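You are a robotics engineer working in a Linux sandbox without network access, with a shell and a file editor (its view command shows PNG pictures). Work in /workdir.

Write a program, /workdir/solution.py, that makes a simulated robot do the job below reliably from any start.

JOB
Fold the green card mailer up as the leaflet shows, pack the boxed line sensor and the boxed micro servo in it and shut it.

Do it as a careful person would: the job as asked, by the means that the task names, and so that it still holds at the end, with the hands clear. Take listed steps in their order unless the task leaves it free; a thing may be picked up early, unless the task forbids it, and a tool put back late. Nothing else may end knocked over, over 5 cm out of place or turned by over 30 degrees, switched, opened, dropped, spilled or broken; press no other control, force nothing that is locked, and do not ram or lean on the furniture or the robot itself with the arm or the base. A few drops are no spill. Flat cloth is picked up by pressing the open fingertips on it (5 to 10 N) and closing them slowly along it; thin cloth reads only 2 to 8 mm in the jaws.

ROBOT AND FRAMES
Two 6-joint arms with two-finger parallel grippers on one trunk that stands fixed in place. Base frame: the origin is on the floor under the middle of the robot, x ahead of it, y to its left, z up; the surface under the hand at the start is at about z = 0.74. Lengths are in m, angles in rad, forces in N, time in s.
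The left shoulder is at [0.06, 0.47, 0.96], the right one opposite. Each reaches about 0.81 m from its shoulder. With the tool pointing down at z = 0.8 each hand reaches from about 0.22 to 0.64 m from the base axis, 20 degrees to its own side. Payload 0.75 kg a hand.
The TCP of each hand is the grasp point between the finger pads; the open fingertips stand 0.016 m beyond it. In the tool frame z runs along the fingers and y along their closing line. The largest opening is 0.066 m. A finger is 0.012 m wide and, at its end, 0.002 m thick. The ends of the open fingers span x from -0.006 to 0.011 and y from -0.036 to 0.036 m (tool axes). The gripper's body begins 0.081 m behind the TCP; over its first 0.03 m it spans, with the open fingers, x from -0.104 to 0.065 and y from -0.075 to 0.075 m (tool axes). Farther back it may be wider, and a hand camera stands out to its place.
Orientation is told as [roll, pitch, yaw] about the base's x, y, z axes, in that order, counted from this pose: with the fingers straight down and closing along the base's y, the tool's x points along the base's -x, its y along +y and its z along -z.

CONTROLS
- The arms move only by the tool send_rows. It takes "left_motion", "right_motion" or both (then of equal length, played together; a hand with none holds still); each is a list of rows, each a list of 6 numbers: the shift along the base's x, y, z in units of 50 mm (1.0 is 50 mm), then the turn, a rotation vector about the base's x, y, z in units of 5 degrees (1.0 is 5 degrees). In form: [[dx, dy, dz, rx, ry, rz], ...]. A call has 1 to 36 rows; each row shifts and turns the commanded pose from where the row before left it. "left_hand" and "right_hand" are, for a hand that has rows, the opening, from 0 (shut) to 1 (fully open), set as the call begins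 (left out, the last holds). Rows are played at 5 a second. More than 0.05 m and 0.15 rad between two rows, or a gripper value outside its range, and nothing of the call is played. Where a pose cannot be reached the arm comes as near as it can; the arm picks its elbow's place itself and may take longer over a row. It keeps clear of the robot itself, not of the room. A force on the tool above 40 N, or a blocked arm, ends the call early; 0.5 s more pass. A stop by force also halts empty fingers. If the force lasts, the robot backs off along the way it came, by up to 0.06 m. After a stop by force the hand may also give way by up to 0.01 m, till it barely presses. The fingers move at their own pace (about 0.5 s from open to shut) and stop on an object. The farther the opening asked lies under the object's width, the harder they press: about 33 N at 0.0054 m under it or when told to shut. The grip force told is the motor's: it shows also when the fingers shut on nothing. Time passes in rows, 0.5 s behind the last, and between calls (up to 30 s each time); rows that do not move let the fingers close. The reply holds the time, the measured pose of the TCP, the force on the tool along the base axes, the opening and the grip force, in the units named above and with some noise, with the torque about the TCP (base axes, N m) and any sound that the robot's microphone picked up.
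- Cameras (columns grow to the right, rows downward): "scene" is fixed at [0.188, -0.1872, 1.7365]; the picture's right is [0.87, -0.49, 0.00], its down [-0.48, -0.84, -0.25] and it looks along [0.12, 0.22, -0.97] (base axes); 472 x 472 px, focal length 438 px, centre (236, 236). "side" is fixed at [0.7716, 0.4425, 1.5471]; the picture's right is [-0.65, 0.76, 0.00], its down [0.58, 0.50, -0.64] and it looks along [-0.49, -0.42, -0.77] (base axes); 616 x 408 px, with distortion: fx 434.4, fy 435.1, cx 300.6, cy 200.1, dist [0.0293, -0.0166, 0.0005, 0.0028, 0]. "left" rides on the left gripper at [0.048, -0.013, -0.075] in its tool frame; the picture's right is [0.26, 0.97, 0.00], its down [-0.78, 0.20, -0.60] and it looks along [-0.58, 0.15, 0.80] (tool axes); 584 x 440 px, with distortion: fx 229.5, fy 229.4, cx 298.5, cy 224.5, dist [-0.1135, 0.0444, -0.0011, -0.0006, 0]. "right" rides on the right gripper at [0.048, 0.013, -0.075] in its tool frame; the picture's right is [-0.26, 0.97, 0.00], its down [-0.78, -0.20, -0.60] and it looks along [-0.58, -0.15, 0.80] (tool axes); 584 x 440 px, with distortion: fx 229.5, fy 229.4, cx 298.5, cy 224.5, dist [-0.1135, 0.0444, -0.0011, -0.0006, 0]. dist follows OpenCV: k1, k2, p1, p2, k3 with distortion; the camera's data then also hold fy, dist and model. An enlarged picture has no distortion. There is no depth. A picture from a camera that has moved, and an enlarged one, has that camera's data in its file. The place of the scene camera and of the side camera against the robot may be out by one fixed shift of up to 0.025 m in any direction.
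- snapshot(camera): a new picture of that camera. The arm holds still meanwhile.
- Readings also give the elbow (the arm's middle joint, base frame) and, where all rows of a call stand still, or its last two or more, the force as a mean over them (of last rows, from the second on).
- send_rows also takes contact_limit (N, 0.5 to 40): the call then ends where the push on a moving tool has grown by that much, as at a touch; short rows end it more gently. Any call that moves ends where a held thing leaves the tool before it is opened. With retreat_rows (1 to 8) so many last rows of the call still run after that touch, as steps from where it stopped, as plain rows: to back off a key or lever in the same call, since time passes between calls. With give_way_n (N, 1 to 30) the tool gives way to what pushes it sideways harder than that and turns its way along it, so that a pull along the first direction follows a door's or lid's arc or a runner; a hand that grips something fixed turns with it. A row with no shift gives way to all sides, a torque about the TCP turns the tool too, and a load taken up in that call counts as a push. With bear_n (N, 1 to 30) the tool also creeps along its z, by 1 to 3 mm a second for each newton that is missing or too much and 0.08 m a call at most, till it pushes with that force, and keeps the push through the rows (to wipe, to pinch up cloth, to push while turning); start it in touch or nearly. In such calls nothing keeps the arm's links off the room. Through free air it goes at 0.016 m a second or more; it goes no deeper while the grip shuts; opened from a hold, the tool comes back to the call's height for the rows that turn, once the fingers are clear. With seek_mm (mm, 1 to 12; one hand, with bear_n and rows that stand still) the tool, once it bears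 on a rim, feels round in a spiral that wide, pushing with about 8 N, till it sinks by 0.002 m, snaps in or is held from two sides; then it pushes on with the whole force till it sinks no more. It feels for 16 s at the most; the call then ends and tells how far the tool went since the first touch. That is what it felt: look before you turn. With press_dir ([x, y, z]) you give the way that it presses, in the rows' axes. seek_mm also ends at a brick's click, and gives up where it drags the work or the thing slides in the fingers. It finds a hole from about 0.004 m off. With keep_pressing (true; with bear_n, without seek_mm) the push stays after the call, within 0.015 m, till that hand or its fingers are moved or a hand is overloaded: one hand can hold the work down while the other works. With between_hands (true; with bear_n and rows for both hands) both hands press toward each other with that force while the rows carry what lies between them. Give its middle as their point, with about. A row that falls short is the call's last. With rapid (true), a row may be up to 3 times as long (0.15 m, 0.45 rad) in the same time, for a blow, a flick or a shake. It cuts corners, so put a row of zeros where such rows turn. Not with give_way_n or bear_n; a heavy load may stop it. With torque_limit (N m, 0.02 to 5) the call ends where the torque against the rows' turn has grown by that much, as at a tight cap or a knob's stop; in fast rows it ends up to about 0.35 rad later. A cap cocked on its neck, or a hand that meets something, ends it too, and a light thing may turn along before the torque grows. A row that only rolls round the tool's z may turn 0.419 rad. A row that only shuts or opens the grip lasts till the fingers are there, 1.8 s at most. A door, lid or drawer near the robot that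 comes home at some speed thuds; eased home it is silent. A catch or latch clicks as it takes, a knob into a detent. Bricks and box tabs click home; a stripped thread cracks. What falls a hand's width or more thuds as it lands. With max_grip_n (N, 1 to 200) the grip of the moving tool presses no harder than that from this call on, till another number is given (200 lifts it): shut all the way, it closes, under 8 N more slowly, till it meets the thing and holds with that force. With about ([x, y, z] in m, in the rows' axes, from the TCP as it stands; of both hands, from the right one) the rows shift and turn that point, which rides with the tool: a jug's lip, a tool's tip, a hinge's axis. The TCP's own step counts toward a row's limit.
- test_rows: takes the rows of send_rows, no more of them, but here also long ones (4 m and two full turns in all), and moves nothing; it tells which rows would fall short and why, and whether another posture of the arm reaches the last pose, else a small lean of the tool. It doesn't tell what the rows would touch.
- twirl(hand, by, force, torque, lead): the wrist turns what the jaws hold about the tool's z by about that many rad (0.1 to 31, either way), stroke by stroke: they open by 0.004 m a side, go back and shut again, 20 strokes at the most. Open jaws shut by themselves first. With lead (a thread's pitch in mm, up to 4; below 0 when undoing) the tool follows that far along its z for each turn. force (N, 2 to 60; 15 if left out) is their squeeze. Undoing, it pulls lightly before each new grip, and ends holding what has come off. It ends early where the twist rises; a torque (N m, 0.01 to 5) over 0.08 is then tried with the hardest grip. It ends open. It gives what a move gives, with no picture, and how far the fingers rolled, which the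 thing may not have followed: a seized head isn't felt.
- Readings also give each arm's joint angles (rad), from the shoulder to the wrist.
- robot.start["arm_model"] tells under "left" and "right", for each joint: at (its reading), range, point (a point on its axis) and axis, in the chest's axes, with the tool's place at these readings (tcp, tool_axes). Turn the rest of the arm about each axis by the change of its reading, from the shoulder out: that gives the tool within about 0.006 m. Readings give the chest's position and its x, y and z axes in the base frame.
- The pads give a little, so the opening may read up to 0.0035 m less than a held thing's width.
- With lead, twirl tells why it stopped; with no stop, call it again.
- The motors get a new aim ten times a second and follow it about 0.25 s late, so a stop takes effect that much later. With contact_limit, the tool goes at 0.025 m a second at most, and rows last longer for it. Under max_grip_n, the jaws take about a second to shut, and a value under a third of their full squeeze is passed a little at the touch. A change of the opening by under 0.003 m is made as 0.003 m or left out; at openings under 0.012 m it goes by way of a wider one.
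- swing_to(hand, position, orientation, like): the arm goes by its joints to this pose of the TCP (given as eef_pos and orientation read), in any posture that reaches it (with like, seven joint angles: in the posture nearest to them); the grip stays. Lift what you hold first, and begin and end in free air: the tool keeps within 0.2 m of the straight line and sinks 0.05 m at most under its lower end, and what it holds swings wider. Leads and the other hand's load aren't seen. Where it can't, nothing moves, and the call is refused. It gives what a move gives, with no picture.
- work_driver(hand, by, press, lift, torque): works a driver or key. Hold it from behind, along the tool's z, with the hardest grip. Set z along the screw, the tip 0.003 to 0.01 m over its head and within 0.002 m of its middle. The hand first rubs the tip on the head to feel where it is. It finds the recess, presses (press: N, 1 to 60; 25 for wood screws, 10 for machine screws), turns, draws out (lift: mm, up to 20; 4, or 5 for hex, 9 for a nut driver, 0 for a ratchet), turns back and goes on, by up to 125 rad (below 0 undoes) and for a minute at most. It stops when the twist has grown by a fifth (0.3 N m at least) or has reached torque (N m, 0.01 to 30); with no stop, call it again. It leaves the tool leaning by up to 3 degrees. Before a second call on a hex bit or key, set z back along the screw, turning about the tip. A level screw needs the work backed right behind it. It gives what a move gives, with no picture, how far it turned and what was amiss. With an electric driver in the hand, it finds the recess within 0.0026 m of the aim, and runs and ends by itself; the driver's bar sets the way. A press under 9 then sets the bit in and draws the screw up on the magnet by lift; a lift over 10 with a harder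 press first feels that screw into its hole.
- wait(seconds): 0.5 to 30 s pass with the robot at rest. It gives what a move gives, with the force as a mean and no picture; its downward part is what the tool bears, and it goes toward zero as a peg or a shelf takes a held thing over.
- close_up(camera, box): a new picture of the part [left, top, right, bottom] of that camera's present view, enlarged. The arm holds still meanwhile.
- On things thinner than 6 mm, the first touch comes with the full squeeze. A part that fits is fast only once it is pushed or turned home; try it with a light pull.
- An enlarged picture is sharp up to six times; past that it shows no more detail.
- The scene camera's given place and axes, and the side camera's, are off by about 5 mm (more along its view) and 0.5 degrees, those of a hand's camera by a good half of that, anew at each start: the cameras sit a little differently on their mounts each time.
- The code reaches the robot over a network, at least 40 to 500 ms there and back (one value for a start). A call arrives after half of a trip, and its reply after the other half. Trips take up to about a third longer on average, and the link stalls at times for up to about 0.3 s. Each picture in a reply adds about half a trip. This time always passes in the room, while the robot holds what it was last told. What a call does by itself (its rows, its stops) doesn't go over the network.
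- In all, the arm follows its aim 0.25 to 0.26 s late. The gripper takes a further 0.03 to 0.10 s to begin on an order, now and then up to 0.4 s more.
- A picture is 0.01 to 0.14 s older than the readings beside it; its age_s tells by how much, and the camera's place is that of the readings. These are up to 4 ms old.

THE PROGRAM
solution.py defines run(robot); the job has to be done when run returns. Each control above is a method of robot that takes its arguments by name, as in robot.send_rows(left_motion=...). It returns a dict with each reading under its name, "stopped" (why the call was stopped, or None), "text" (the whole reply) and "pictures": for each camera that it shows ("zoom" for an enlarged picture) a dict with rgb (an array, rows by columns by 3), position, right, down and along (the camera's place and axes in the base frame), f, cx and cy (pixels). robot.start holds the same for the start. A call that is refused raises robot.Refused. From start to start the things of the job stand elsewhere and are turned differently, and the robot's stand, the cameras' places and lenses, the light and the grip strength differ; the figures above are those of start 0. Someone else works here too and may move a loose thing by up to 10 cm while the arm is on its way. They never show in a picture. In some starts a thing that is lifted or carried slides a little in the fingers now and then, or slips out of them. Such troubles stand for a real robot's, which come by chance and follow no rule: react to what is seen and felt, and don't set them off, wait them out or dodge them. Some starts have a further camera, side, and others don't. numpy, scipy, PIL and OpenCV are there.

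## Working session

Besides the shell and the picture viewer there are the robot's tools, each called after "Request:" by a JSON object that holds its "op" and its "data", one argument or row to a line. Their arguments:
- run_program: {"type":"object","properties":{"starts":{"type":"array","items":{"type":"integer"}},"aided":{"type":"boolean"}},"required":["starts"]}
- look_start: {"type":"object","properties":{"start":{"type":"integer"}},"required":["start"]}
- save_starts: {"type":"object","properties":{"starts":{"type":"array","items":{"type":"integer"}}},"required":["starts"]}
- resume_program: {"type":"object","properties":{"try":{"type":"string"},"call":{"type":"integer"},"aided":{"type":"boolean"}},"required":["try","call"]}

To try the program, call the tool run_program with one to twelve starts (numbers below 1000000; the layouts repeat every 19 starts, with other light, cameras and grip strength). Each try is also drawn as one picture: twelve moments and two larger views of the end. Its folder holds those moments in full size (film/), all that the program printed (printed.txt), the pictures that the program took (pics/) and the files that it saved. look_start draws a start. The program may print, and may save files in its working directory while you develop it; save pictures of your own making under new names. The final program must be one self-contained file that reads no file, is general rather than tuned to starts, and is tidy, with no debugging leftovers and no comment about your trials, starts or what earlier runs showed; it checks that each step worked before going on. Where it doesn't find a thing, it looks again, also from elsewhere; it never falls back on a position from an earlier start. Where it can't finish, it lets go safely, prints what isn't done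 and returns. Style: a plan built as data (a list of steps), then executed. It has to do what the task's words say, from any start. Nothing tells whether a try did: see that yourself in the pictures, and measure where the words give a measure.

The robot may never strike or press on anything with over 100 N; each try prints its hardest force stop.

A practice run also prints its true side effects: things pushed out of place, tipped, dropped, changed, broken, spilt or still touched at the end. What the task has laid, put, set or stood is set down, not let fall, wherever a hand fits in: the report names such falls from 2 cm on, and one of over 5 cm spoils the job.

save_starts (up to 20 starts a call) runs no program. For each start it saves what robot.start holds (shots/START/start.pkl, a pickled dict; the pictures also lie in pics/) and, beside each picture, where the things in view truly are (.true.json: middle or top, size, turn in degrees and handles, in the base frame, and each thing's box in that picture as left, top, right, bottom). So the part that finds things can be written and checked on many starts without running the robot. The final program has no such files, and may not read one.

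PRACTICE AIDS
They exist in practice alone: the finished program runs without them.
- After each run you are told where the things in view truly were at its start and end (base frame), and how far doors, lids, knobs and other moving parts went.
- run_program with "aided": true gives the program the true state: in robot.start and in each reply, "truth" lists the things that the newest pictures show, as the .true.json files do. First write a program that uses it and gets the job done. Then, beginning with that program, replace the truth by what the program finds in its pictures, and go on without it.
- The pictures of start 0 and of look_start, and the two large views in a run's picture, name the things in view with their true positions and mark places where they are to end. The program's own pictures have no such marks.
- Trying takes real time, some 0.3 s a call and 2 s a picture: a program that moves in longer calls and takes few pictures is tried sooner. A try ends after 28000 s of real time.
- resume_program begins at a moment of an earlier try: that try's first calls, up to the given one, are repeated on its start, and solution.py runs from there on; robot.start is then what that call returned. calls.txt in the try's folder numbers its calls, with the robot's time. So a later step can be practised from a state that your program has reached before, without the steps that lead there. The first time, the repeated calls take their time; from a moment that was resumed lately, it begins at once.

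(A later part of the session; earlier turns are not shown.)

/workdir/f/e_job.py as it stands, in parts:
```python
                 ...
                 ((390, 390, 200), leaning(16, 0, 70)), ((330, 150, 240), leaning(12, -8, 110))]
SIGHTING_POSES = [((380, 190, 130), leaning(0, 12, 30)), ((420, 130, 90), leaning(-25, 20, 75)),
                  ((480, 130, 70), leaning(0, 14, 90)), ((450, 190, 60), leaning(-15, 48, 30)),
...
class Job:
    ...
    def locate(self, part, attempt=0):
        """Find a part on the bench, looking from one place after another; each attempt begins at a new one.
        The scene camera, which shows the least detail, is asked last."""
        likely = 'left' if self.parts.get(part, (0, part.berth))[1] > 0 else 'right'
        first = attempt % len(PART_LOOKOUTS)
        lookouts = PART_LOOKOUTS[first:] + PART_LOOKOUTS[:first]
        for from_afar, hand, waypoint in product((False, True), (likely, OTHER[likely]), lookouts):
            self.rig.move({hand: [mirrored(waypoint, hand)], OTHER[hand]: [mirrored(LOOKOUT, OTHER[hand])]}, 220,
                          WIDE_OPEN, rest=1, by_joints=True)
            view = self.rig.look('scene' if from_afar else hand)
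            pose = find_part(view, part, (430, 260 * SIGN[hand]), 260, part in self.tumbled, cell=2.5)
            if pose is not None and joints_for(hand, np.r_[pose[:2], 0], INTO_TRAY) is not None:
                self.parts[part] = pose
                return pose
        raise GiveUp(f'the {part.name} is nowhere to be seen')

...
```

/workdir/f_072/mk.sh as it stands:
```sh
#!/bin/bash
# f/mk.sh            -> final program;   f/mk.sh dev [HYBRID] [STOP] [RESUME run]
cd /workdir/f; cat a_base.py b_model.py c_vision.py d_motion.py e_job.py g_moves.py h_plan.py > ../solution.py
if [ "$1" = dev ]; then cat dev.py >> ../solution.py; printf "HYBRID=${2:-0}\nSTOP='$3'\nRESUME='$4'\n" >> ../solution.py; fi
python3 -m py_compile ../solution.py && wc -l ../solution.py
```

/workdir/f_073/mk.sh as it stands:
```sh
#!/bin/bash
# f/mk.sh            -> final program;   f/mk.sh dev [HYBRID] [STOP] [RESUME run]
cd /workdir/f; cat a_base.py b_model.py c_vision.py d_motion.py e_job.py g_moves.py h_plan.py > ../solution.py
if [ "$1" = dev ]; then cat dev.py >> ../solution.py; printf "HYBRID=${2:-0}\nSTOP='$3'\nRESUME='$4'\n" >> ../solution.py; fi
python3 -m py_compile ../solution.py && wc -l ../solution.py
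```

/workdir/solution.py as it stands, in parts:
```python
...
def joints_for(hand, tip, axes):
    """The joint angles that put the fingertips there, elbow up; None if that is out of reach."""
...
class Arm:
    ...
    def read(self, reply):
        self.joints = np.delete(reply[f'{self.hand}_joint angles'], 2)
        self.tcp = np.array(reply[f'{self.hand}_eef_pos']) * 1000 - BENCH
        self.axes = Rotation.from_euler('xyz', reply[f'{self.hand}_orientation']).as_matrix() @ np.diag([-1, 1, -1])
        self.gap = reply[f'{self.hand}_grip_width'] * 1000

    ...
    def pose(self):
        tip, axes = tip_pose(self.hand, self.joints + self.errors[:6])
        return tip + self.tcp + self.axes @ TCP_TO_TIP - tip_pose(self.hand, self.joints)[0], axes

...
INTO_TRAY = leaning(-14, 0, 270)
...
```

```bash
cd /workdir; python3 - <<'E'
def rep(fn,a,b):
    s=open(fn).read(); assert s.count(a)==1,(fn,a,s.count(a)); open(fn,'w').write(s.replace(a,b))
rep('f/e_job.py',"if pose is not None and joints_for(hand, np.r_[pose[:2], 0], INTO_TRAY) is not None:","if pose is not None and NEAREST_GRIP < pose[0] < FARTHEST_GRIP:")
rep('f/e_job.py',"SIGHTING_POSES = [","NEAREST_GRIP, FARTHEST_GRIP = 220, 640  # the strip of bench, in x, from which the hands can take a part\nSIGHTING_POSES = [")
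E
f/mk.sh; diff solution_074.py solution.py; awk 'length>120' solution.py | wc -l; python3 -m pyflakes solution.py 2>&1 | head; cp -r f f_078; cp solution.py solution_078.py
```

```text
1822 ../solution.py
13a14
> from itertools import product
779,780c780,782
< PART_LOOKOUTS = [((290, 300, 190), leaning(14, 0, 90)), ((330, 150, 240), leaning(12, -8, 110)),
<                  ((390, 390, 200), leaning(16, 0, 70))]
---
> PART_LOOKOUTS = [((290, 300, 190), leaning(14, 0, 90)), ((400, 400, 190), leaning(0, 0, 0)),
>                  ((390, 390, 200), leaning(16, 0, 70)), ((330, 150, 240), leaning(12, -8, 110))]
> NEAREST_GRIP, FARTHEST_GRIP = 220, 640  # the strip of bench, in x, from which the hands can take a part
935,936c937,939
<     def locate(self, part):
<         """Find a part on the bench, looking from one place after another."""
---
>     def locate(self, part, attempt=0):
>         """Find a part on the bench, looking from one place after another; each attempt begins at a new one.
>         The scene camera, which shows the least detail, is asked last."""
938,947c941,950
<         for waypoint in PART_LOOKOUTS:
<             for hand in (likely, OTHER[likely]):
<                 self.rig.move({hand: [mirrored(waypoint, hand)], OTHER[hand]: [mirrored(LOOKOUT, OTHER[hand])]}, 220,
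<                               WIDE_OPEN, rest=1, by_joints=True)
<                 for camera in (hand, 'scene'):
<                     view = self.rig.look(camera)
<                     pose = find_part(view, part, (430, 260 * SIGN[hand]), 260, part in self.tumbled, cell=2.5)
<                     if pose is not None:
<                         self.parts[part] = pose
<                         return pose
---
>         first = attempt % len(PART_LOOKOUTS)
>         lookouts = PART_LOOKOUTS[first:] + PART_LOOKOUTS[:first]
>         for from_afar, hand, waypoint in product((False, True), (likely, OTHER[likely]), lookouts):
>             self.rig.move({hand: [mirrored(waypoint, hand)], OTHER[hand]: [mirrored(LOOKOUT, OTHER[hand])]}, 220,
>                           WIDE_OPEN, rest=1, by_joints=True)
>             view = self.rig.look('scene' if from_afar else hand)
>             pose = find_part(view, part, (430, 260 * SIGN[hand]), 260, part in self.tumbled, cell=2.5)
>             if pose is not None and NEAREST_GRIP < pose[0] < FARTHEST_GRIP:
>                 self.parts[part] = pose
>                 return pose
1335c1338
< def pick_up(job, part):
---
> def pick_up(job, part, attempt):
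1337c1340
<     rig, pose = job.rig, job.locate(part)
---
>     rig, pose = job.rig, job.locate(part, attempt)
1395c1398
<     hand, pose = pick_up(site.job, part)
---
>     hand, pose = pick_up(site.job, part, site.attempt)
1399c1402
<     site.job.locate(part)
---
>     site.job.locate(part, site.attempt)
1405c1408
<     hand, pose = pick_up(job, part)
---
>     hand, pose = pick_up(job, part, site.attempt)
1757d1759
<     *packing_steps(SERVO),
1758a1761
>     *packing_steps(SERVO),
0
python3.13: No module named pyflakes
```

Request:
{"op": "run_program", "data": {
  "starts": [149,150,151,152,153,154,155,156,157,158,159,160]
}}

```text
start 149: the program ran to its end; ended at 867 s after 413 calls; force stops 1, the hardest at 40 N; side effects: none; picture: runs/078_start149/film.png
truly, at the start (base frame, m): green card mailer middle [0.327, 0.015, 0.741], turned -103.0 degrees; boxed line sensor middle [0.391, -0.33, 0.748], turned -123.0 degrees; green card mailer inside top [0.331, 0.014, 0.743], turned -103.0 degrees; boxed micro servo middle [0.396, 0.341, 0.748], turned -74.0 degrees; green card mailer left outer wall middle [0.356, 0.135, 0.741], turned to -0.0 degrees (shut 90.0, open 0.0); green card mailer left wall top middle [0.363, 0.167, 0.741], turned to 0.0 degrees (shut 90.0, open 0.0); green card mailer left front ear middle [0.274, 0.145, 0.741], turned to -0.0 degrees (shut 90.0, open 0.0); green card mailer left inner wall middle [0.371, 0.198, 0.741], turned to 0.0 degrees (shut 90.0, open 0.0); green card mailer left back ear middle [0.434, 0.107, 0.741], turned to 0.0 degrees (shut 90.0, open 0.0); green card mailer front wall middle [0.246, 0.034, 0.741], turned to 0.0 degrees (shut 90.0, open 0.0); green card mailer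 back wall middle [0.409, -0.004, 0.741], turned to -0.0 degrees (shut 90.0, open 0.0); green card mailer right back ear middle [0.381, -0.114, 0.741], turned to 0.0 degrees (shut 90.0, open 0.0); green card mailer right outer wall middle [0.299, -0.105, 0.741], turned to -0.0 degrees (shut 90.0, open 0.0); green card mailer right wall top middle [0.291, -0.137, 0.741], turned to 0.0 degrees (shut 90.0, open 0.0); green card mailer right inner wall middle [0.284, -0.168, 0.741], turned to 0.0 degrees (shut 90.0, open 0.0); green card mailer left lid wing middle [0.513, 0.077, 0.741], turned to 0.0 degrees (shut 90.0, open 0.0)
truly, at the end (base frame, m): green card mailer middle [0.392, -0.003, 0.741], turned -89.0 degrees; boxed line sensor middle [0.395, -0.036, 0.751], turned 1.0 degrees; green card mailer inside top [0.396, -0.003, 0.743], turned -89.0 degrees; boxed micro servo middle [0.396, 0.036, 0.751], turned -179.0 degrees; green card mailer right wall top middle [0.395, -0.093, 0.801], turned to 81.4 degrees (shut 90.0, open 0.0); green card mailer left wall top middle [0.39, 0.087, 0.801], turned to 88.8 degrees (shut 90.0, open 0.0); green card mailer right front ear middle [0.363, -0.094, 0.771], turned to 89.5 degrees (shut 90.0, open 0.0); green card mailer right outer wall middle [0.395, -0.096, 0.771], turned to 89.6 degrees (shut 90.0, open 0.0); green card mailer right inner wall middle [0.395, -0.089, 0.773], turned to 97.8 degrees (shut 90.0, open 0.0); green card mailer left front ear middle [0.358, 0.086, 0.771], turned to 89.6 degrees (shut 90.0, open 0.0); green card mailer right lid wing middle [0.395, -0.083, 0.777], turned to 94.6 degrees (shut 90.0, open 0.0); green card mailer left outer wall middle [0.39, 0.091, 0.771], turned to 89.5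 degrees (shut 90.0, open 0.0); green card mailer right back ear middle [0.424, -0.092, 0.769], turned to 89.5 degrees (shut 90.0, open 0.0); green card mailer left inner wall middle [0.39, 0.084, 0.772], turned to 90.5 degrees (shut 90.0, open 0.0); green card mailer left lid wing middle [0.391, 0.078, 0.777], turned to 93.9 degrees (shut 90.0, open 0.0); green card mailer left back ear middle [0.42, 0.088, 0.769], turned to 89.5 degrees (shut 90.0, open 0.0)
truly, parts that move: green card mailer left outer wall turns from 90 (shut) to 0 (open) degrees: -0 at the start, -0.1 to 90.6 on the way, 89.5 at the end; green card mailer left wall top turns from 90 (shut) to 0 (open) degrees: 0 at the start, -0.2 to 98.4 on the way, 88.8 at the end; green card mailer left front ear turns from 90 (shut) to 0 (open) degrees: -0 at the start, -69 to 152.5 on the way, 89.6 at the end; green card mailer left inner wall turns from 90 (shut) to 0 (open) degrees: 0 at the start, 0 to 109.3 on the way, 90.5 at the end; green card mailer left back ear turns from 90 (shut) to 0 (open) degrees: 0 at the start, -59.1 to 155 on the way, 89.5 at the end; green card mailer front wall turns from 90 (shut) to 0 (open) degrees: 0 at the start, 0 to 159.9 on the way, 86.3 at the end; green card mailer back wall turns from 90 (shut) to 0 (open) degrees: -0 at the start, -0.1 to 156.8 on the way, 91.3 at the end; green card mailer right back ear turns from 90 (shut) to 0 (open) degrees: 0 at the start, -59.6 to 154.2 on the way, 89.5 at the end
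Setback while trying to stand the front wall up: stopped in row 3 (left hand): the force on the tool passed its limit at 40 N (the readings are from after the stop); the commanded pose is now the measured one
The mailer is folded, packed and shut.

start 150: the program ran to its end; ended at 900 s after 431 calls; force stops 0; side effects: none; picture: runs/078_start150/film.png
truly, at the start (base frame, m): green card mailer middle [0.357, 0.042, 0.741], turned -119.0 degrees; boxed line sensor middle [0.459, -0.289, 0.748], turned -67.0 degrees; green card mailer inside top [0.361, 0.04, 0.743], turned -119.0 degrees; boxed micro servo middle [0.404, 0.387, 0.748], turned -97.0 degrees; green card mailer left front ear middle [0.34, 0.181, 0.741], turned to -0.0 degrees (shut 90.0, open 0.0); green card mailer left wall top middle [0.432, 0.179, 0.741], turned to 0.0 degrees (shut 90.0, open 0.0); green card mailer left outer wall middle [0.416, 0.15, 0.741], turned to -0.0 degrees (shut 90.0, open 0.0); green card mailer left inner wall middle [0.448, 0.207, 0.741], turned to 0.0 degrees (shut 90.0, open 0.0); green card mailer right back ear middle [0.375, -0.097, 0.741], turned to 0.0 degrees (shut 90.0, open 0.0); green card mailer right wall top middle [0.282, -0.095, 0.741], turned to 0.0 degrees (shut 90.0, open 0.0); green card mailer right outer wall middle [0.298, -0.066, 0.741], turned to -0.0 degrees (shut 90.0, open 0.0); green card mailer right inner wall middle [0.267, -0.123, 0.741], turned to 0.0 degrees (shut 90.0, open 0.0); green card mailer front wall middle [0.284, 0.082, 0.741], turned to 0.0 degrees (shut 90.0, open 0.0); green card mailer left back ear middle [0.484, 0.102, 0.741], turned to 0.0 degrees (shut 90.0, open 0.0); green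 card mailer right lid wing middle [0.453, -0.129, 0.741], turned to 0.0 degrees (shut 90.0, open 0.0); green card mailer right front ear middle [0.231, -0.018, 0.741], turned to -0.0 degrees (shut 90.0, open 0.0)
truly, at the end (base frame, m): green card mailer middle [0.389, -0.001, 0.741], turned -90.0 degrees; boxed line sensor middle [0.392, -0.034, 0.751], turned -1.0 degrees; green card mailer inside top [0.393, -0.001, 0.743], turned -90.0 degrees; boxed micro servo middle [0.394, 0.038, 0.751], turned 178.0 degrees; green card mailer left wall top middle [0.389, 0.089, 0.801], turned to 82.1 degrees (shut 90.0, open 0.0); green card mailer right wall top middle [0.389, -0.091, 0.8], turned to 90.5 degrees (shut 90.0, open 0.0); green card mailer left front ear middle [0.357, 0.089, 0.771], turned to 89.5 degrees (shut 90.0, open 0.0); green card mailer left outer wall middle [0.389, 0.093, 0.771], turned to 89.6 degrees (shut 90.0, open 0.0); green card mailer right front ear middle [0.357, -0.091, 0.771], turned to 89.4 degrees (shut 90.0, open 0.0); green card mailer left inner wall middle [0.389, 0.086, 0.772], turned to 97.1 degrees (shut 90.0, open 0.0); green card mailer right outer wall middle [0.389, -0.094, 0.771], turned to 89.5 degrees (shut 90.0, open 0.0); green card mailer left lid wing middle [0.39, 0.08, 0.777], turned to 92.9 degrees (shut 90.0, open 0.0); green card mailer right inner wall middle [0.389, -0.087, 0.771], turned to 88.8 degrees (shut 90.0, open 0.0); green card mailer left back ear middle [0.419, 0.089, 0.769], turned to 89.5 degrees (shut 90.0, open 0.0); green card mailer right lid wing middle [0.39, -0.082, 0.777], turned to 92.9 degrees (shut 90.0, open 0.0); green card mailer right back ear middle [0.418, -0.091, 0.769],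 turned to 89.5 degrees (shut 90.0, open 0.0)
truly, parts that move: green card mailer left front ear turns from 90 (shut) to 0 (open) degrees: -0 at the start, -73.7 to 155.9 on the way, 89.5 at the end; green card mailer left wall top turns from 90 (shut) to 0 (open) degrees: 0 at the start, -0.1 to 99 on the way, 82.1 at the end; green card mailer left outer wall turns from 90 (shut) to 0 (open) degrees: -0 at the start, -0 to 90.6 on the way, 89.6 at the end; green card mailer left inner wall turns from 90 (shut) to 0 (open) degrees: 0 at the start, 0 to 109.6 on the way, 97.1 at the end; green card mailer right back ear turns from 90 (shut) to 0 (open) degrees: 0 at the start, -64.4 to 155 on the way, 89.5 at the end; green card mailer right wall top turns from 90 (shut) to 0 (open) degrees: 0 at the start, -1.1 to 98.3 on the way, 90.5 at the end; green card mailer right outer wall turns from 90 (shut) to 0 (open) degrees: -0 at the start, -0.4 to 90.8 on the way, 89.5 at the end; green card mailer right inner wall turns from 90 (shut) to 0 (open) degrees: 0 at the start, 0 to 110.2 on the way, 88.8 at the end
The mailer is folded, packed and shut.

start 151: the program ran to its end; ended at 930 s after 427 calls; force stops 0; side effects: none; picture: runs/078_start151/film.png
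truly, at the start (base frame, m): green card mailer middle [0.335, -0.023, 0.741], turned -109.0 degrees; boxed line sensor middle [0.439, -0.288, 0.748], turned -99.0 degrees; green card mailer inside top [0.339, -0.024, 0.743], turned -109.0 degrees; boxed micro servo middle [0.456, 0.344, 0.748], turned -112.0 degrees; green card mailer left front ear middle [0.293, 0.111, 0.741], turned to -0.0 degrees (shut 90.0, open 0.0); green card mailer left outer wall middle [0.374, 0.094, 0.741], turned to -0.0 degrees (shut 90.0, open 0.0); green card mailer left wall top middle [0.385, 0.125, 0.741], turned to 0.0 degrees (shut 90.0, open 0.0); green card mailer left inner wall middle [0.395, 0.156, 0.741], turned to 0.0 degrees (shut 90.0, open 0.0); green card mailer front wall middle [0.256, 0.004, 0.741], turned to 0.0 degrees (shut 90.0, open 0.0); green card mailer left back ear middle [0.449, 0.059, 0.741], turned to 0.0 degrees (shut 90.0, open 0.0); green card mailer right outer wall middle [0.296, -0.139, 0.741], turned to -0.0 degrees (shut 90.0, open 0.0); green card mailer right back ear middle [0.377, -0.157, 0.741], turned to 0.0 degrees (shut 90.0, open 0.0); green card mailer right wall top middle [0.285, -0.17, 0.741], turned to 0.0 degrees (shut 90.0, open 0.0); green card mailer back wall middle [0.414, -0.049, 0.741], turned to -0.0 degrees (shut 90.0, open 0.0); green card mailer right inner wall middle [0.275, -0.201, 0.741], turned to 0.0 degrees (shut 90.0, open 0.0); green card mailer right front ear middle [0.221, -0.104, 0.741], turned to -0.0 degrees (shut 90.0, open 0.0)
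truly, at the end (base frame, m): green card mailer middle [0.385, 0.005, 0.741], turned -92.0 degrees; boxed line sensor middle [0.386, -0.03, 0.751], turned -2.0 degrees; green card mailer inside top [0.389, 0.005, 0.743], turned -92.0 degrees; boxed micro servo middle [0.394, 0.043, 0.751], turned 179.0 degrees; green card mailer left wall top middle [0.388, 0.095, 0.801], turned to 82.5 degrees (shut 90.0, open 0.0); green card mailer right wall top middle [0.383, -0.085, 0.8], turned to 90.5 degrees (shut 90.0, open 0.0); green card mailer left front ear middle [0.355, 0.096, 0.771], turned to 89.4 degrees (shut 90.0, open 0.0); green card mailer left outer wall middle [0.388, 0.098, 0.771], turned to 89.6 degrees (shut 90.0, open 0.0); green card mailer right front ear middle [0.35, -0.084, 0.771], turned to 89.5 degrees (shut 90.0, open 0.0); green card mailer right outer wall middle [0.383, -0.089, 0.771], turned to 89.5 degrees (shut 90.0, open 0.0); green card mailer left inner wall middle [0.388, 0.091, 0.772], turned to 96.8 degrees (shut 90.0, open 0.0); green card mailer right inner wall middle [0.383, -0.082, 0.771], turned to 88.8 degrees (shut 90.0, open 0.0); green card mailer left lid wing middle [0.388, 0.086, 0.777], turned to 92.7 degrees (shut 90.0, open 0.0); green card mailer right lid wing middle [0.384, -0.075, 0.777], turned to 95.9 degrees (shut 90.0, open 0.0); green card mailer right back ear middle [0.412, -0.086, 0.769], turned to 89.5 degrees (shut 90.0, open 0.0); green card mailer left back ear middle [0.417, 0.094, 0.769], turned to 89.5 degrees (shut 90.0, open 0.0)
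truly, parts that move: green card mailer left front ear turns from 90 (shut) to 0 (open) degrees: -0 at the start, -63.5 to 152 on the way, 89.4 at the end; green card mailer left outer wall turns from 90 (shut) to 0 (open) degrees: -0 at the start, -0 to 90.7 on the way, 89.6 at the end; green card mailer left wall top turns from 90 (shut) to 0 (open) degrees: 0 at the start, -0.2 to 98.6 on the way, 82.5 at the end; green card mailer left inner wall turns from 90 (shut) to 0 (open) degrees: 0 at the start, 0 to 109.8 on the way, 96.8 at the end; green card mailer front wall turns from 90 (shut) to 0 (open) degrees: 0 at the start, 0 to 158.3 on the way, 86.1 at the end; green card mailer left back ear turns from 90 (shut) to 0 (open) degrees: 0 at the start, -61.6 to 153.1 on the way, 89.5 at the end; green card mailer right outer wall turns from 90 (shut) to 0 (open) degrees: -0 at the start, -1.9 to 90.4 on the way, 89.5 at the end; green card mailer right back ear turns from 90 (shut) to 0 (open) degrees: 0 at the start, -63.1 to 149.8 on the way, 89.5 at the end
The mailer is folded, packed and shut.

start 152: the program ran to its end; ended at 913 s after 430 calls; force stops 0; side effects: none; picture: runs/078_start152/film.png
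truly, at the start (base frame, m): green card mailer middle [0.332, -0.052, 0.741], turned -90.0 degrees; boxed line sensor middle [0.369, -0.335, 0.748], turned -106.0 degrees; green card mailer inside top [0.336, -0.052, 0.743], turned -90.0 degrees; boxed micro servo middle [0.408, 0.312, 0.748], turned -118.0 degrees; green card mailer left wall top middle [0.332, 0.104, 0.741], turned to 0.0 degrees (shut 90.0, open 0.0); green card mailer left inner wall middle [0.332, 0.136, 0.741], turned to 0.0 degrees (shut 90.0, open 0.0); green card mailer left outer wall middle [0.332, 0.071, 0.741], turned to -0.0 degrees (shut 90.0, open 0.0); green card mailer left front ear middle [0.25, 0.062, 0.741], turned to -0.0 degrees (shut 90.0, open 0.0); green card mailer left back ear middle [0.414, 0.062, 0.741], turned to 0.0 degrees (shut 90.0, open 0.0); green card mailer right wall top middle [0.333, -0.208, 0.741], turned to 0.0 degrees (shut 90.0, open 0.0); green card mailer right inner wall middle [0.333, -0.24, 0.741], turned to 0.0 degrees (shut 90.0, open 0.0); green card mailer right outer wall middle [0.332, -0.175, 0.741], turned to -0.0 degrees (shut 90.0, open 0.0); green card mailer right back ear middle [0.415, -0.165, 0.741], turned to 0.0 degrees (shut 90.0, open 0.0); green card mailer right front ear middle [0.25, -0.166, 0.741], turned to -0.0 degrees (shut 90.0, open 0.0); green card mailer left lid wing middle [0.498, 0.052, 0.741], turned to 0.0 degrees (shut 90.0, open 0.0); green card mailer front wall middle [0.249, -0.052, 0.741], turned to 0.0 degrees (shut 90.0, open 0.0)
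truly, at the end (base frame, m): green card mailer middle [0.395, 0.007, 0.741], turned -93.0 degrees; boxed line sensor middle [0.392, -0.025, 0.751], turned -3.0 degrees; green card mailer inside top [0.399, 0.007, 0.743], turned -93.0 degrees; boxed micro servo middle [0.401, 0.045, 0.751], turned 176.0 degrees; green card mailer left wall top middle [0.4, 0.097, 0.801], turned to 81.4 degrees (shut 90.0, open 0.0); green card mailer right wall top middle [0.389, -0.083, 0.801], turned to 90.2 degrees (shut 90.0, open 0.0); green card mailer left front ear middle [0.368, 0.099, 0.771], turned to 89.5 degrees (shut 90.0, open 0.0); green card mailer right outer wall middle [0.389, -0.087, 0.771], turned to 89.5 degrees (shut 90.0, open 0.0); green card mailer right front ear middle [0.357, -0.081, 0.771], turned to 89.6 degrees (shut 90.0, open 0.0); green card mailer left outer wall middle [0.4, 0.1, 0.771], turned to 89.6 degrees (shut 90.0, open 0.0); green card mailer left inner wall middle [0.4, 0.093, 0.773], turned to 97.8 degrees (shut 90.0, open 0.0); green card mailer right inner wall middle [0.389, -0.079, 0.771], turned to 89.1 degrees (shut 90.0, open 0.0); green card mailer left lid wing middle [0.4, 0.087, 0.777], turned to 93.4 degrees (shut 90.0, open 0.0); green card mailer right lid wing middle [0.39, -0.074, 0.777], turned to 93.7 degrees (shut 90.0, open 0.0); green card mailer right back ear middle [0.419, -0.085, 0.769], turned to 89.5 degrees (shut 90.0, open 0.0); green card mailer left back ear middle [0.43, 0.095, 0.769], turned to 89.5 degrees (shut 90.0, open 0.0)
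truly, parts that move: green card mailer left wall top turns from 90 (shut) to 0 (open) degrees: 0 at the start, -0.2 to 98.9 on the way, 81.4 at the end; green card mailer left inner wall turns from 90 (shut) to 0 (open) degrees: 0 at the start, 0 to 109.5 on the way, 97.8 at the end; green card mailer left outer wall turns from 90 (shut) to 0 (open) degrees: -0 at the start, -0 to 90.5 on the way, 89.6 at the end; green card mailer left front ear turns from 90 (shut) to 0 (open) degrees: -0 at the start, -59.4 to 153.5 on the way, 89.5 at the end; green card mailer left back ear turns from 90 (shut) to 0 (open) degrees: 0 at the start, -63.9 to 152.5 on the way, 89.5 at the end; green card mailer right wall top turns from 90 (shut) to 0 (open) degrees: 0 at the start, -1 to 99 on the way, 90.2 at the end; green card mailer right inner wall turns from 90 (shut) to 0 (open) degrees: 0 at the start, 0 to 109.7 on the way, 89.1 at the end; green card mailer right outer wall turns from 90 (shut) to 0 (open) degrees: -0 at the start, -0.8 to 90.5 on the way, 89.5 at the end
The mailer is folded, packed and shut.

start 153: the program ran to its end; ended at 871 s after 419 calls; force stops 0; side effects: none; picture: runs/078_start153/film.png
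truly, at the start (base frame, m): green card mailer middle [0.312, -0.067, 0.741], turned -59.0 degrees; boxed line sensor middle [0.358, -0.329, 0.748], turned -87.0 degrees; green card mailer inside top [0.316, -0.065, 0.743], turned -59.0 degrees; boxed micro servo middle [0.404, 0.285, 0.748], turned -67.0 degrees; green card mailer right outer wall middle [0.375, -0.173, 0.741], turned to -0.0 degrees (shut 90.0, open 0.0); green card mailer right wall top middle [0.391, -0.201, 0.741], turned to 0.0 degrees (shut 90.0, open 0.0); green card mailer right inner wall middle [0.408, -0.229, 0.741], turned to 0.0 degrees (shut 90.0, open 0.0); green card mailer right front ear middle [0.299, -0.206, 0.741], turned to -0.0 degrees (shut 90.0, open 0.0); green card mailer right back ear middle [0.441, -0.123, 0.741], turned to 0.0 degrees (shut 90.0, open 0.0); green card mailer front wall middle [0.24, -0.109, 0.741], turned to 0.0 degrees (shut 90.0, open 0.0); green card mailer back wall middle [0.384, -0.024, 0.741], turned to -0.0 degrees (shut 90.0, open 0.0); green card mailer left wall top middle [0.233, 0.067, 0.741], turned to 0.0 degrees (shut 90.0, open 0.0); green card mailer left outer wall middle [0.249, 0.039, 0.741], turned to -0.0 degrees (shut 90.0, open 0.0); green card mailer left back ear middle [0.325, 0.073, 0.741], turned to 0.0 degrees (shut 90.0, open 0.0); green card mailer left inner wall middle [0.216, 0.095, 0.741], turned to 0.0 degrees (shut 90.0, open 0.0); green card mailer right lid wing middle [0.508, -0.071, 0.741], turned to 0.0 degrees (shut 90.0, open 0.0)
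truly, at the end (base frame, m): green card mailer middle [0.377, -0.001, 0.741], turned -89.0 degrees; boxed line sensor middle [0.383, -0.036, 0.751], turned 2.0 degrees; green card mailer inside top [0.381, -0.001, 0.743], turned -89.0 degrees; boxed micro servo middle [0.38, 0.039, 0.751], turned -178.0 degrees; green card mailer left wall top middle [0.376, 0.089, 0.801], turned to 82.2 degrees (shut 90.0, open 0.0); green card mailer right wall top middle [0.379, -0.091, 0.801], turned to 88.3 degrees (shut 90.0, open 0.0); green card mailer right front ear middle [0.346, -0.092, 0.771], turned to 89.5 degrees (shut 90.0, open 0.0); green card mailer left front ear middle [0.344, 0.089, 0.771], turned to 89.4 degrees (shut 90.0, open 0.0); green card mailer left outer wall middle [0.376, 0.092, 0.771], turned to 89.6 degrees (shut 90.0, open 0.0); green card mailer right outer wall middle [0.379, -0.095, 0.771], turned to 89.5 degrees (shut 90.0, open 0.0); green card mailer left inner wall middle [0.376, 0.085, 0.772], turned to 97.1 degrees (shut 90.0, open 0.0); green card mailer right inner wall middle [0.379, -0.087, 0.772], turned to 91.0 degrees (shut 90.0, open 0.0); green card mailer left lid wing middle [0.377, 0.079, 0.777], turned to 94.0 degrees (shut 90.0, open 0.0); green card mailer right lid wing middle [0.379, -0.081, 0.777], turned to 96.0 degrees (shut 90.0, open 0.0); green card mailer left back ear middle [0.406, 0.09, 0.769], turned to 89.5 degrees (shut 90.0, open 0.0); green card mailer right back ear middle [0.408, -0.091, 0.769], turned to 89.5 degrees (shut 90.0, open 0.0)
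truly, parts that move: green card mailer right outer wall turns from 90 (shut) to 0 (open) degrees: -0 at the start, -0.3 to 90.8 on the way, 89.5 at the end; green card mailer right wall top turns from 90 (shut) to 0 (open) degrees: 0 at the start, -1 to 98.8 on the way, 88.3 at the end; green card mailer right inner wall turns from 90 (shut) to 0 (open) degrees: 0 at the start, 0 to 109.7 on the way, 91 at the end; green card mailer right front ear turns from 90 (shut) to 0 (open) degrees: -0 at the start, -42 to 151.3 on the way, 89.5 at the end; green card mailer right back ear turns from 90 (shut) to 0 (open) degrees: 0 at the start, -65.3 to 153.1 on the way, 89.5 at the end; green card mailer front wall turns from 90 (shut) to 0 (open) degrees: 0 at the start, 0 to 152.1 on the way, 85.8 at the end; green card mailer back wall turns from 90 (shut) to 0 (open) degrees: -0 at the start, -0.1 to 158.3 on the way, 86.4 at the end; green card mailer left wall top turns from 90 (shut) to 0 (open) degrees: 0 at the start, -0.2 to 98.5 on the way, 82.2 at the end
The mailer is folded, packed and shut.

start 154: the program ran to its end; ended at 1006 s after 418 calls; force stops 0; side effects: none; picture: runs/078_start154/film.png
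truly, at the start (base frame, m): green card mailer middle [0.302, 0.018, 0.741], turned -121.0 degrees; boxed line sensor middle [0.352, -0.291, 0.748], turned -59.0 degrees; green card mailer inside top [0.306, 0.016, 0.743], turned -121.0 degrees; boxed micro servo middle [0.338, 0.314, 0.748], turned -102.0 degrees; green card mailer left inner wall middle [0.398, 0.18, 0.741], turned to 0.0 degrees (shut 90.0, open 0.0); green card mailer right back ear middle [0.315, -0.122, 0.741], turned to 0.0 degrees (shut 90.0, open 0.0); green card mailer left wall top middle [0.382, 0.152, 0.741], turned to 0.0 degrees (shut 90.0, open 0.0); green card mailer right lid wing middle [0.392, -0.156, 0.741], turned to 0.0 degrees (shut 90.0, open 0.0); green card mailer back wall middle [0.374, -0.025, 0.741], turned to -0.0 degrees (shut 90.0, open 0.0); green card mailer right outer wall middle [0.24, -0.088, 0.741], turned to -0.0 degrees (shut 90.0, open 0.0); green card mailer right wall top middle [0.223, -0.116, 0.741], turned to 0.0 degrees (shut 90.0, open 0.0); green card mailer lid middle [0.445, -0.066, 0.741], turned to -0.0 degrees (shut 90.0, open 0.0); green card mailer left outer wall middle [0.365, 0.124, 0.741], turned to -0.0 degrees (shut 90.0, open 0.0); green card mailer right inner wall middle [0.206, -0.144, 0.741], turned to 0.0 degrees (shut 90.0, open 0.0); green card mailer left front ear middle [0.29, 0.158, 0.741], turned to -0.0 degrees (shut 90.0, open 0.0); green card mailer left back ear middle [0.431, 0.074, 0.741], turned to 0.0 degrees (shut 90.0, open 0.0)
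truly, at the end (base frame, m): green card mailer middle [0.385, -0.003, 0.741], turned -90.0 degrees; boxed line sensor middle [0.388, -0.038, 0.751], turned -1.0 degrees; green card mailer inside top [0.389, -0.003, 0.743], turned -90.0 degrees; boxed micro servo middle [0.384, 0.036, 0.751], turned -180.0 degrees; green card mailer left wall top middle [0.385, 0.088, 0.801], turned to 90.4 degrees (shut 90.0, open 0.0); green card mailer right wall top middle [0.386, -0.093, 0.801], turned to 81.0 degrees (shut 90.0, open 0.0); green card mailer left front ear middle [0.353, 0.087, 0.771], turned to 89.4 degrees (shut 90.0, open 0.0); green card mailer left outer wall middle [0.385, 0.091, 0.771], turned to 89.5 degrees (shut 90.0, open 0.0); green card mailer right front ear middle [0.354, -0.093, 0.771], turned to 89.6 degrees (shut 90.0, open 0.0); green card mailer right outer wall middle [0.386, -0.096, 0.771], turned to 89.6 degrees (shut 90.0, open 0.0); green card mailer left inner wall middle [0.385, 0.084, 0.771], turned to 89.0 degrees (shut 90.0, open 0.0); green card mailer left lid wing middle [0.386, 0.079, 0.777], turned to 90.5 degrees (shut 90.0, open 0.0); green card mailer right inner wall middle [0.386, -0.089, 0.773], turned to 98.2 degrees (shut 90.0, open 0.0); green card mailer left back ear middle [0.414, 0.088, 0.769], turned to 89.5 degrees (shut 90.0, open 0.0); green card mailer right lid wing middle [0.387, -0.083, 0.777], turned to 94.1 degrees (shut 90.0, open 0.0); green card mailer right back ear middle [0.416, -0.093, 0.769], turned to 89.5 degrees (shut 90.0, open 0.0)
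truly, parts that move: green card mailer left inner wall turns from 90 (shut) to 0 (open) degrees: 0 at the start, 0 to 109.6 on the way, 89 at the end; green card mailer right back ear turns from 90 (shut) to 0 (open) degrees: 0 at the start, -61.9 to 151.8 on the way, 89.5 at the end; green card mailer left wall top turns from 90 (shut) to 0 (open) degrees: 0 at the start, -0.2 to 96.9 on the way, 90.4 at the end; green card mailer right lid wing turns from 90 (shut) to 0 (open) degrees: 0 at the start, 0 to 160.4 on the way, 94.1 at the end; green card mailer back wall turns from 90 (shut) to 0 (open) degrees: -0 at the start, -0 to 157.4 on the way, 91.3 at the end; green card mailer right outer wall turns from 90 (shut) to 0 (open) degrees: -0 at the start, -1.4 to 91.4 on the way, 89.6 at the end; green card mailer right wall top turns from 90 (shut) to 0 (open) degrees: 0 at the start, -0.9 to 98.7 on the way, 81 at the end; green card mailer lid turns from 90 (shut) to 0 (open) degrees: -0 at the start, -20.2 to 91.3 on the way, 91.2 at the end
The mailer is folded, packed and shut.

start 155: the program ran to its end; ended at 863 s after 419 calls; force stops 0; side effects: none; picture: runs/078_start155/film.png
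truly, at the start (base frame, m): green card mailer middle [0.367, 0.048, 0.741], turned -109.0 degrees; boxed line sensor middle [0.418, -0.215, 0.748], turned -63.0 degrees; green card mailer inside top [0.371, 0.046, 0.743], turned -109.0 degrees; boxed micro servo middle [0.398, 0.408, 0.748], turned -97.0 degrees; green card mailer right outer wall middle [0.327, -0.068, 0.741], turned to -0.0 degrees (shut 90.0, open 0.0); green card mailer right wall top middle [0.316, -0.099, 0.741], turned to 0.0 degrees (shut 90.0, open 0.0); green card mailer right inner wall middle [0.305, -0.13, 0.741], turned to 0.0 degrees (shut 90.0, open 0.0); green card mailer right back ear middle [0.407, -0.087, 0.741], turned to 0.0 degrees (shut 90.0, open 0.0); green card mailer left inner wall middle [0.429, 0.225, 0.741], turned to 0.0 degrees (shut 90.0, open 0.0); green card mailer right front ear middle [0.252, -0.033, 0.741], turned to -0.0 degrees (shut 90.0, open 0.0); green card mailer left wall top middle [0.419, 0.195, 0.741], turned to 0.0 degrees (shut 90.0, open 0.0); green card mailer left outer wall middle [0.408, 0.164, 0.741], turned to -0.0 degrees (shut 90.0, open 0.0); green card mailer left front ear middle [0.327, 0.182, 0.741], turned to -0.0 degrees (shut 90.0, open 0.0); green card mailer right lid wing middle [0.49, -0.105, 0.741], turned to 0.0 degrees (shut 90.0, open 0.0); green card mailer back wall middle [0.446, 0.02, 0.741], turned to -0.0 degrees (shut 90.0, open 0.0); green card mailer front wall middle [0.289, 0.075, 0.741], turned to 0.0 degrees (shut 90.0, open 0.0)
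truly, at the end (base frame, m): green card mailer middle [0.381, 0.004, 0.741], turned -89.0 degrees; boxed line sensor middle [0.381, -0.027, 0.751], turned 0.0 degrees; green card mailer inside top [0.385, 0.004, 0.743], turned -89.0 degrees; boxed micro servo middle [0.383, 0.042, 0.751], turned -180.0 degrees; green card mailer right wall top middle [0.382, -0.086, 0.801], turned to 89.1 degrees (shut 90.0, open 0.0); green card mailer left wall top middle [0.379, 0.094, 0.801], turned to 82.3 degrees (shut 90.0, open 0.0); green card mailer right front ear middle [0.349, -0.086, 0.771], turned to 89.4 degrees (shut 90.0, open 0.0); green card mailer right outer wall middle [0.382, -0.089, 0.771], turned to 89.5 degrees (shut 90.0, open 0.0); green card mailer left front ear middle [0.347, 0.094, 0.771], turned to 89.6 degrees (shut 90.0, open 0.0); green card mailer left outer wall middle [0.379, 0.098, 0.771], turned to 89.6 degrees (shut 90.0, open 0.0); green card mailer right inner wall middle [0.382, -0.082, 0.772], turned to 90.2 degrees (shut 90.0, open 0.0); green card mailer right lid wing middle [0.382, -0.076, 0.777], turned to 94.1 degrees (shut 90.0, open 0.0); green card mailer left inner wall middle [0.379, 0.091, 0.772], turned to 97.0 degrees (shut 90.0, open 0.0); green card mailer left lid wing middle [0.38, 0.085, 0.777], turned to 93.2 degrees (shut 90.0, open 0.0); green card mailer right back ear middle [0.411, -0.085, 0.769], turned to 89.5 degrees (shut 90.0, open 0.0); green card mailer left back ear middle [0.409, 0.095, 0.769], turned to 89.5 degrees (shut 90.0, open 0.0)
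truly, parts that move: green card mailer right outer wall turns from 90 (shut) to 0 (open) degrees: -0 at the start, -0.1 to 90.5 on the way, 89.5 at the end; green card mailer right wall top turns from 90 (shut) to 0 (open) degrees: 0 at the start, -1 to 98.9 on the way, 89.1 at the end; green card mailer right inner wall turns from 90 (shut) to 0 (open) degrees: 0 at the start, 0 to 109.6 on the way, 90.2 at the end; green card mailer right back ear turns from 90 (shut) to 0 (open) degrees: 0 at the start, -65.8 to 153.6 on the way, 89.5 at the end; green card mailer left inner wall turns from 90 (shut) to 0 (open) degrees: 0 at the start, 0 to 111.8 on the way, 97 at the end; green card mailer right front ear turns from 90 (shut) to 0 (open) degrees: -0 at the start, -54.4 to 152.9 on the way, 89.4 at the end; green card mailer left wall top turns from 90 (shut) to 0 (open) degrees: 0 at the start, -0.2 to 98.6 on the way, 82.3 at the end; green card mailer left outer wall turns from 90 (shut) to 0 (open) degrees: -0 at the start, -0 to 90.5 on the way, 89.6 at the end
The mailer is folded, packed and shut.

start 156: the program ran to its end; ended at 937 s after 419 calls; force stops 0; side effects: none; picture: runs/078_start156/film.png
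truly, at the start (base frame, m): green card mailer middle [0.306, 0.0, 0.741], turned -108.0 degrees; boxed line sensor middle [0.343, -0.345, 0.748], turned -80.0 degrees; green card mailer inside top [0.31, -0.001, 0.743], turned -108.0 degrees; boxed micro servo middle [0.392, 0.308, 0.748], turned -100.0 degrees; green card mailer left outer wall middle [0.345, 0.117, 0.741], turned to -0.0 degrees (shut 90.0, open 0.0); green card mailer left wall top middle [0.355, 0.148, 0.741], turned to 0.0 degrees (shut 90.0, open 0.0); green card mailer left inner wall middle [0.365, 0.179, 0.741], turned to 0.0 degrees (shut 90.0, open 0.0); green card mailer left front ear middle [0.264, 0.134, 0.741], turned to -0.0 degrees (shut 90.0, open 0.0); green card mailer left back ear middle [0.42, 0.082, 0.741], turned to 0.0 degrees (shut 90.0, open 0.0); green card mailer front wall middle [0.227, 0.026, 0.741], turned to 0.0 degrees (shut 90.0, open 0.0); green card mailer right back ear middle [0.348, -0.134, 0.741], turned to 0.0 degrees (shut 90.0, open 0.0); green card mailer back wall middle [0.385, -0.026, 0.741], turned to -0.0 degrees (shut 90.0, open 0.0); green card mailer right outer wall middle [0.267, -0.117, 0.741], turned to -0.0 degrees (shut 90.0, open 0.0); green card mailer right wall top middle [0.257, -0.148, 0.741], turned to 0.0 degrees (shut 90.0, open 0.0); green card mailer right inner wall middle [0.247, -0.178, 0.741], turned to 0.0 degrees (shut 90.0, open 0.0); green card mailer left lid wing middle [0.496, 0.046, 0.741], turned to 0.0 degrees (shut 90.0, open 0.0)
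truly, at the end (base frame, m): green card mailer middle [0.39, 0.008, 0.741], turned -91.0 degrees; boxed line sensor middle [0.391, -0.026, 0.751], turned 0.0 degrees; green card mailer inside top [0.394, 0.008, 0.743], turned -91.0 degrees; boxed micro servo middle [0.395, 0.046, 0.751], turned -179.0 degrees; green card mailer left wall top middle [0.391, 0.098, 0.801], turned to 82.1 degrees (shut 90.0, open 0.0); green card mailer right wall top middle [0.39, -0.082, 0.8], turned to 93.1 degrees (shut 90.0, open 0.0); green card mailer left front ear middle [0.359, 0.098, 0.771], turned to 89.5 degrees (shut 90.0, open 0.0); green card mailer left outer wall middle [0.391, 0.101, 0.771], turned to 89.6 degrees (shut 90.0, open 0.0); green card mailer left inner wall middle [0.391, 0.094, 0.772], turned to 97.1 degrees (shut 90.0, open 0.0); green card mailer left lid wing middle [0.392, 0.089, 0.777], turned to 93.8 degrees (shut 90.0, open 0.0); green card mailer right front ear middle [0.358, -0.082, 0.771], turned to 89.4 degrees (shut 90.0, open 0.0); green card mailer right outer wall middle [0.39, -0.086, 0.771], turned to 89.5 degrees (shut 90.0, open 0.0); green card mailer left back ear middle [0.421, 0.098, 0.769], turned to 89.5 degrees (shut 90.0, open 0.0); green card mailer right inner wall middle [0.39, -0.078, 0.771], turned to 86.2 degrees (shut 90.0, open 0.0); green card mailer right lid wing middle [0.39, -0.071, 0.777], turned to 96.9 degrees (shut 90.0, open 0.0); green card mailer right back ear middle [0.419, -0.082, 0.769], turned to 89.5 degrees (shut 90.0, open 0.0)
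truly, parts that move: green card mailer left outer wall turns from 90 (shut) to 0 (open) degrees: -0 at the start, -0 to 90.5 on the way, 89.6 at the end; green card mailer left wall top turns from 90 (shut) to 0 (open) degrees: 0 at the start, -0.1 to 98.3 on the way, 82.1 at the end; green card mailer left inner wall turns from 90 (shut) to 0 (open) degrees: 0 at the start, 0 to 109.7 on the way, 97.1 at the end; green card mailer left front ear turns from 90 (shut) to 0 (open) degrees: -0 at the start, -58.9 to 155.6 on the way, 89.5 at the end; green card mailer left back ear turns from 90 (shut) to 0 (open) degrees: 0 at the start, -62.3 to 152.9 on the way, 89.5 at the end; green card mailer front wall turns from 90 (shut) to 0 (open) degrees: 0 at the start, 0 to 156.9 on the way, 86.4 at the end; green card mailer right back ear turns from 90 (shut) to 0 (open) degrees: 0 at the start, -63.7 to 154.6 on the way, 89.5 at the end; green card mailer back wall turns from 90 (shut) to 0 (open) degrees: -0 at the start, -0.1 to 157.9 on the way, 91.3 at the end
The mailer is folded, packed and shut.

start 157: the program ran to its end; ended at 864 s after 418 calls; force stops 0; side effects: none; picture: runs/078_start157/film.png
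truly, at the start (base frame, m): green card mailer middle [0.344, 0.042, 0.741], turned -119.0 degrees; boxed line sensor middle [0.4, -0.221, 0.748], turned -89.0 degrees; green card mailer inside top [0.348, 0.04, 0.743], turned -119.0 degrees; boxed micro servo middle [0.437, 0.369, 0.748], turned -115.0 degrees; green card mailer right back ear middle [0.36, -0.097, 0.741], turned to 0.0 degrees (shut 90.0, open 0.0); green card mailer right outer wall middle [0.284, -0.065, 0.741], turned to -0.0 degrees (shut 90.0, open 0.0); green card mailer right wall top middle [0.268, -0.094, 0.741], turned to 0.0 degrees (shut 90.0, open 0.0); green card mailer right inner wall middle [0.252, -0.122, 0.741], turned to 0.0 degrees (shut 90.0, open 0.0); green card mailer right lid wing middle [0.438, -0.13, 0.741], turned to 0.0 degrees (shut 90.0, open 0.0); green card mailer back wall middle [0.417, 0.001, 0.741], turned to -0.0 degrees (shut 90.0, open 0.0); green card mailer right front ear middle [0.217, -0.017, 0.741], turned to -0.0 degrees (shut 90.0, open 0.0); green card mailer left inner wall middle [0.437, 0.206, 0.741], turned to 0.0 degrees (shut 90.0, open 0.0); green card mailer lid middle [0.488, -0.04, 0.741], turned to -0.0 degrees (shut 90.0, open 0.0); green card mailer left wall top middle [0.421, 0.178, 0.741], turned to 0.0 degrees (shut 90.0, open 0.0); green card mailer front wall middle [0.272, 0.083, 0.741], turned to 0.0 degrees (shut 90.0, open 0.0); green card mailer left outer wall middle [0.405, 0.149, 0.741], turned to -0.0 degrees (shut 90.0, open 0.0)
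truly, at the end (base frame, m): green card mailer middle [0.394, 0.008, 0.741], turned -93.0 degrees; boxed line sensor middle [0.394, -0.027, 0.751], turned -3.0 degrees; green card mailer inside top [0.398, 0.008, 0.743], turned -93.0 degrees; boxed micro servo middle [0.401, 0.046, 0.751], turned 177.0 degrees; green card mailer left wall top middle [0.398, 0.098, 0.801], turned to 81.8 degrees (shut 90.0, open 0.0); green card mailer right wall top middle [0.389, -0.082, 0.801], turned to 88.2 degrees (shut 90.0, open 0.0); green card mailer left front ear middle [0.367, 0.1, 0.771], turned to 89.5 degrees (shut 90.0, open 0.0); green card mailer left outer wall middle [0.399, 0.101, 0.771], turned to 89.6 degrees (shut 90.0, open 0.0); green card mailer left inner wall middle [0.398, 0.094, 0.772], turned to 97.4 degrees (shut 90.0, open 0.0); green card mailer left lid wing middle [0.399, 0.088, 0.777], turned to 94.2 degrees (shut 90.0, open 0.0); green card mailer right front ear middle [0.358, -0.08, 0.771], turned to 89.6 degrees (shut 90.0, open 0.0); green card mailer right outer wall middle [0.389, -0.085, 0.771], turned to 89.5 degrees (shut 90.0, open 0.0); green card mailer left back ear middle [0.428, 0.096, 0.769], turned to 89.5 degrees (shut 90.0, open 0.0); green card mailer right inner wall middle [0.39, -0.078, 0.772], turned to 91.1 degrees (shut 90.0, open 0.0); green card mailer right lid wing middle [0.391, -0.072, 0.777], turned to 96.5 degrees (shut 90.0, open 0.0); green card mailer right back ear middle [0.419, -0.084, 0.769], turned to 89.5 degrees (shut 90.0, open 0.0)
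truly, parts that move: green card mailer right back ear turns from 90 (shut) to 0 (open) degrees: 0 at the start, -65.7 to 151.6 on the way, 89.5 at the end; green card mailer right outer wall turns from 90 (shut) to 0 (open) degrees: -0 at the start, -0.8 to 90.5 on the way, 89.5 at the end; green card mailer right wall top turns from 90 (shut) to 0 (open) degrees: 0 at the start, -1 to 99 on the way, 88.2 at the end; green card mailer right inner wall turns from 90 (shut) to 0 (open) degrees: 0 at the start, 0 to 109.1 on the way, 91.1 at the end; green card mailer right lid wing turns from 90 (shut) to 0 (open) degrees: 0 at the start, 0 to 167.6 on the way, 96.5 at the end; green card mailer back wall turns from 90 (shut) to 0 (open) degrees: -0 at the start, -0.1 to 158.4 on the way, 91.3 at the end; green card mailer right front ear turns from 90 (shut) to 0 (open) degrees: -0 at the start, -67.4 to 153.9 on the way, 89.6 at the end; green card mailer left inner wall turns from 90 (shut) to 0 (open) degrees: 0 at the start, 0 to 109.5 on the way, 97.4 at the end
The mailer is folded, packed and shut.

start 158: the program ran to its end; ended at 920 s after 418 calls; force stops 0; side effects: none; picture: runs/078_start158/film.png
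truly, at the start (base frame, m): green card mailer middle [0.309, 0.076, 0.741], turned -75.0 degrees; boxed line sensor middle [0.372, -0.299, 0.748], turned -118.0 degrees; green card mailer inside top [0.313, 0.077, 0.743], turned -75.0 degrees; boxed micro servo middle [0.341, 0.377, 0.748], turned -56.0 degrees; green card mailer left lid wing middle [0.444, 0.218, 0.741], turned to 0.0 degrees (shut 90.0, open 0.0); green card mailer left back ear middle [0.36, 0.207, 0.741], turned to 0.0 degrees (shut 90.0, open 0.0); green card mailer left inner wall middle [0.262, 0.258, 0.741], turned to 0.0 degrees (shut 90.0, open 0.0); green card mailer lid middle [0.469, 0.118, 0.741], turned to -0.0 degrees (shut 90.0, open 0.0); green card mailer tuck flap middle [0.545, 0.137, 0.741], turned to -0.0 degrees (shut 90.0, open 0.0); green card mailer right front ear middle [0.258, -0.054, 0.741], turned to -0.0 degrees (shut 90.0, open 0.0); green card mailer left wall top middle [0.27, 0.227, 0.741], turned to 0.0 degrees (shut 90.0, open 0.0); green card mailer right outer wall middle [0.34, -0.043, 0.741], turned to -0.0 degrees (shut 90.0, open 0.0); green card mailer right wall top middle [0.348, -0.075, 0.741], turned to 0.0 degrees (shut 90.0, open 0.0); green card mailer left outer wall middle [0.278, 0.195, 0.741], turned to -0.0 degrees (shut 90.0, open 0.0); teal club t-shirt middle [0.581, 0.552, 0.783], its own corners (two of the hem, then the upper outer ends) [[0.575, 0.677, 0.749], [0.597, 0.532, 0.742], [0.476, 0.649, 0.743], [0.644, 0.634, 0.741]], the middle of its top edge [0.553, 0.422, 0.751], 13% lying open; green card mailer right inner wall middle [0.356, -0.106, 0.741], turned to 0.0 degrees (shut 90.0, open 0.0)
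truly, at the end (base frame, m): green card mailer middle [0.393, -0.003, 0.741], turned -90.0 degrees; boxed line sensor middle [0.394, -0.036, 0.751], turned 0.0 degrees; green card mailer inside top [0.397, -0.003, 0.743], turned -90.0 degrees; boxed micro servo middle [0.401, 0.033, 0.751], turned 180.0 degrees; green card mailer right wall top middle [0.393, -0.093, 0.801], turned to 82.6 degrees (shut 90.0, open 0.0); green card mailer left wall top middle [0.393, 0.087, 0.801], turned to 89.2 degrees (shut 90.0, open 0.0); green card mailer right front ear middle [0.361, -0.093, 0.771], turned to 89.4 degrees (shut 90.0, open 0.0); green card mailer right outer wall middle [0.393, -0.097, 0.771], turned to 89.6 degrees (shut 90.0, open 0.0); green card mailer right inner wall middle [0.393, -0.09, 0.772], turned to 96.6 degrees (shut 90.0, open 0.0); green card mailer left front ear middle [0.36, 0.087, 0.771], turned to 89.4 degrees (shut 90.0, open 0.0); green card mailer right lid wing middle [0.394, -0.084, 0.777], turned to 94.4 degrees (shut 90.0, open 0.0); green card mailer left outer wall middle [0.393, 0.09, 0.771], turned to 89.5 degrees (shut 90.0, open 0.0); green card mailer right back ear middle [0.423, -0.093, 0.769], turned to 89.5 degrees (shut 90.0, open 0.0); green card mailer left inner wall middle [0.393, 0.083, 0.772], turned to 90.1 degrees (shut 90.0, open 0.0); green card mailer left lid wing middle [0.393, 0.076, 0.777], turned to 96.4 degrees (shut 90.0, open 0.0); green card mailer left back ear middle [0.422, 0.087, 0.769], turned to 89.5 degrees (shut 90.0, open 0.0)
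truly, parts that move: green card mailer left lid wing turns from 90 (shut) to 0 (open) degrees: 0 at the start, -20.4 to 165.4 on the way, 96.4 at the end; green card mailer left back ear turns from 90 (shut) to 0 (open) degrees: 0 at the start, -54.9 to 157 on the way, 89.5 at the end; green card mailer left inner wall turns from 90 (shut) to 0 (open) degrees: 0 at the start, 0 to 109.3 on the way, 90.1 at the end; green card mailer lid turns from 90 (shut) to 0 (open) degrees: -0 at the start, -19.7 to 91.2 on the way, 91.2 at the end; green card mailer tuck flap turns from 90 (shut) to 0 (open) degrees: -0 at the start, -0.5 to 116.2 on the way, 88.3 at the end; green card mailer right front ear turns from 90 (shut) to 0 (open) degrees: -0 at the start, -43.5 to 150.3 on the way, 89.4 at the end; green card mailer left wall top turns from 90 (shut) to 0 (open) degrees: 0 at the start, -0.2 to 97.9 on the way, 89.2 at the end; green card mailer right outer wall turns from 90 (shut) to 0 (open) degrees: -0 at the start, -3 to 90.7 on the way, 89.6 at the end
The mailer is folded, packed and shut.

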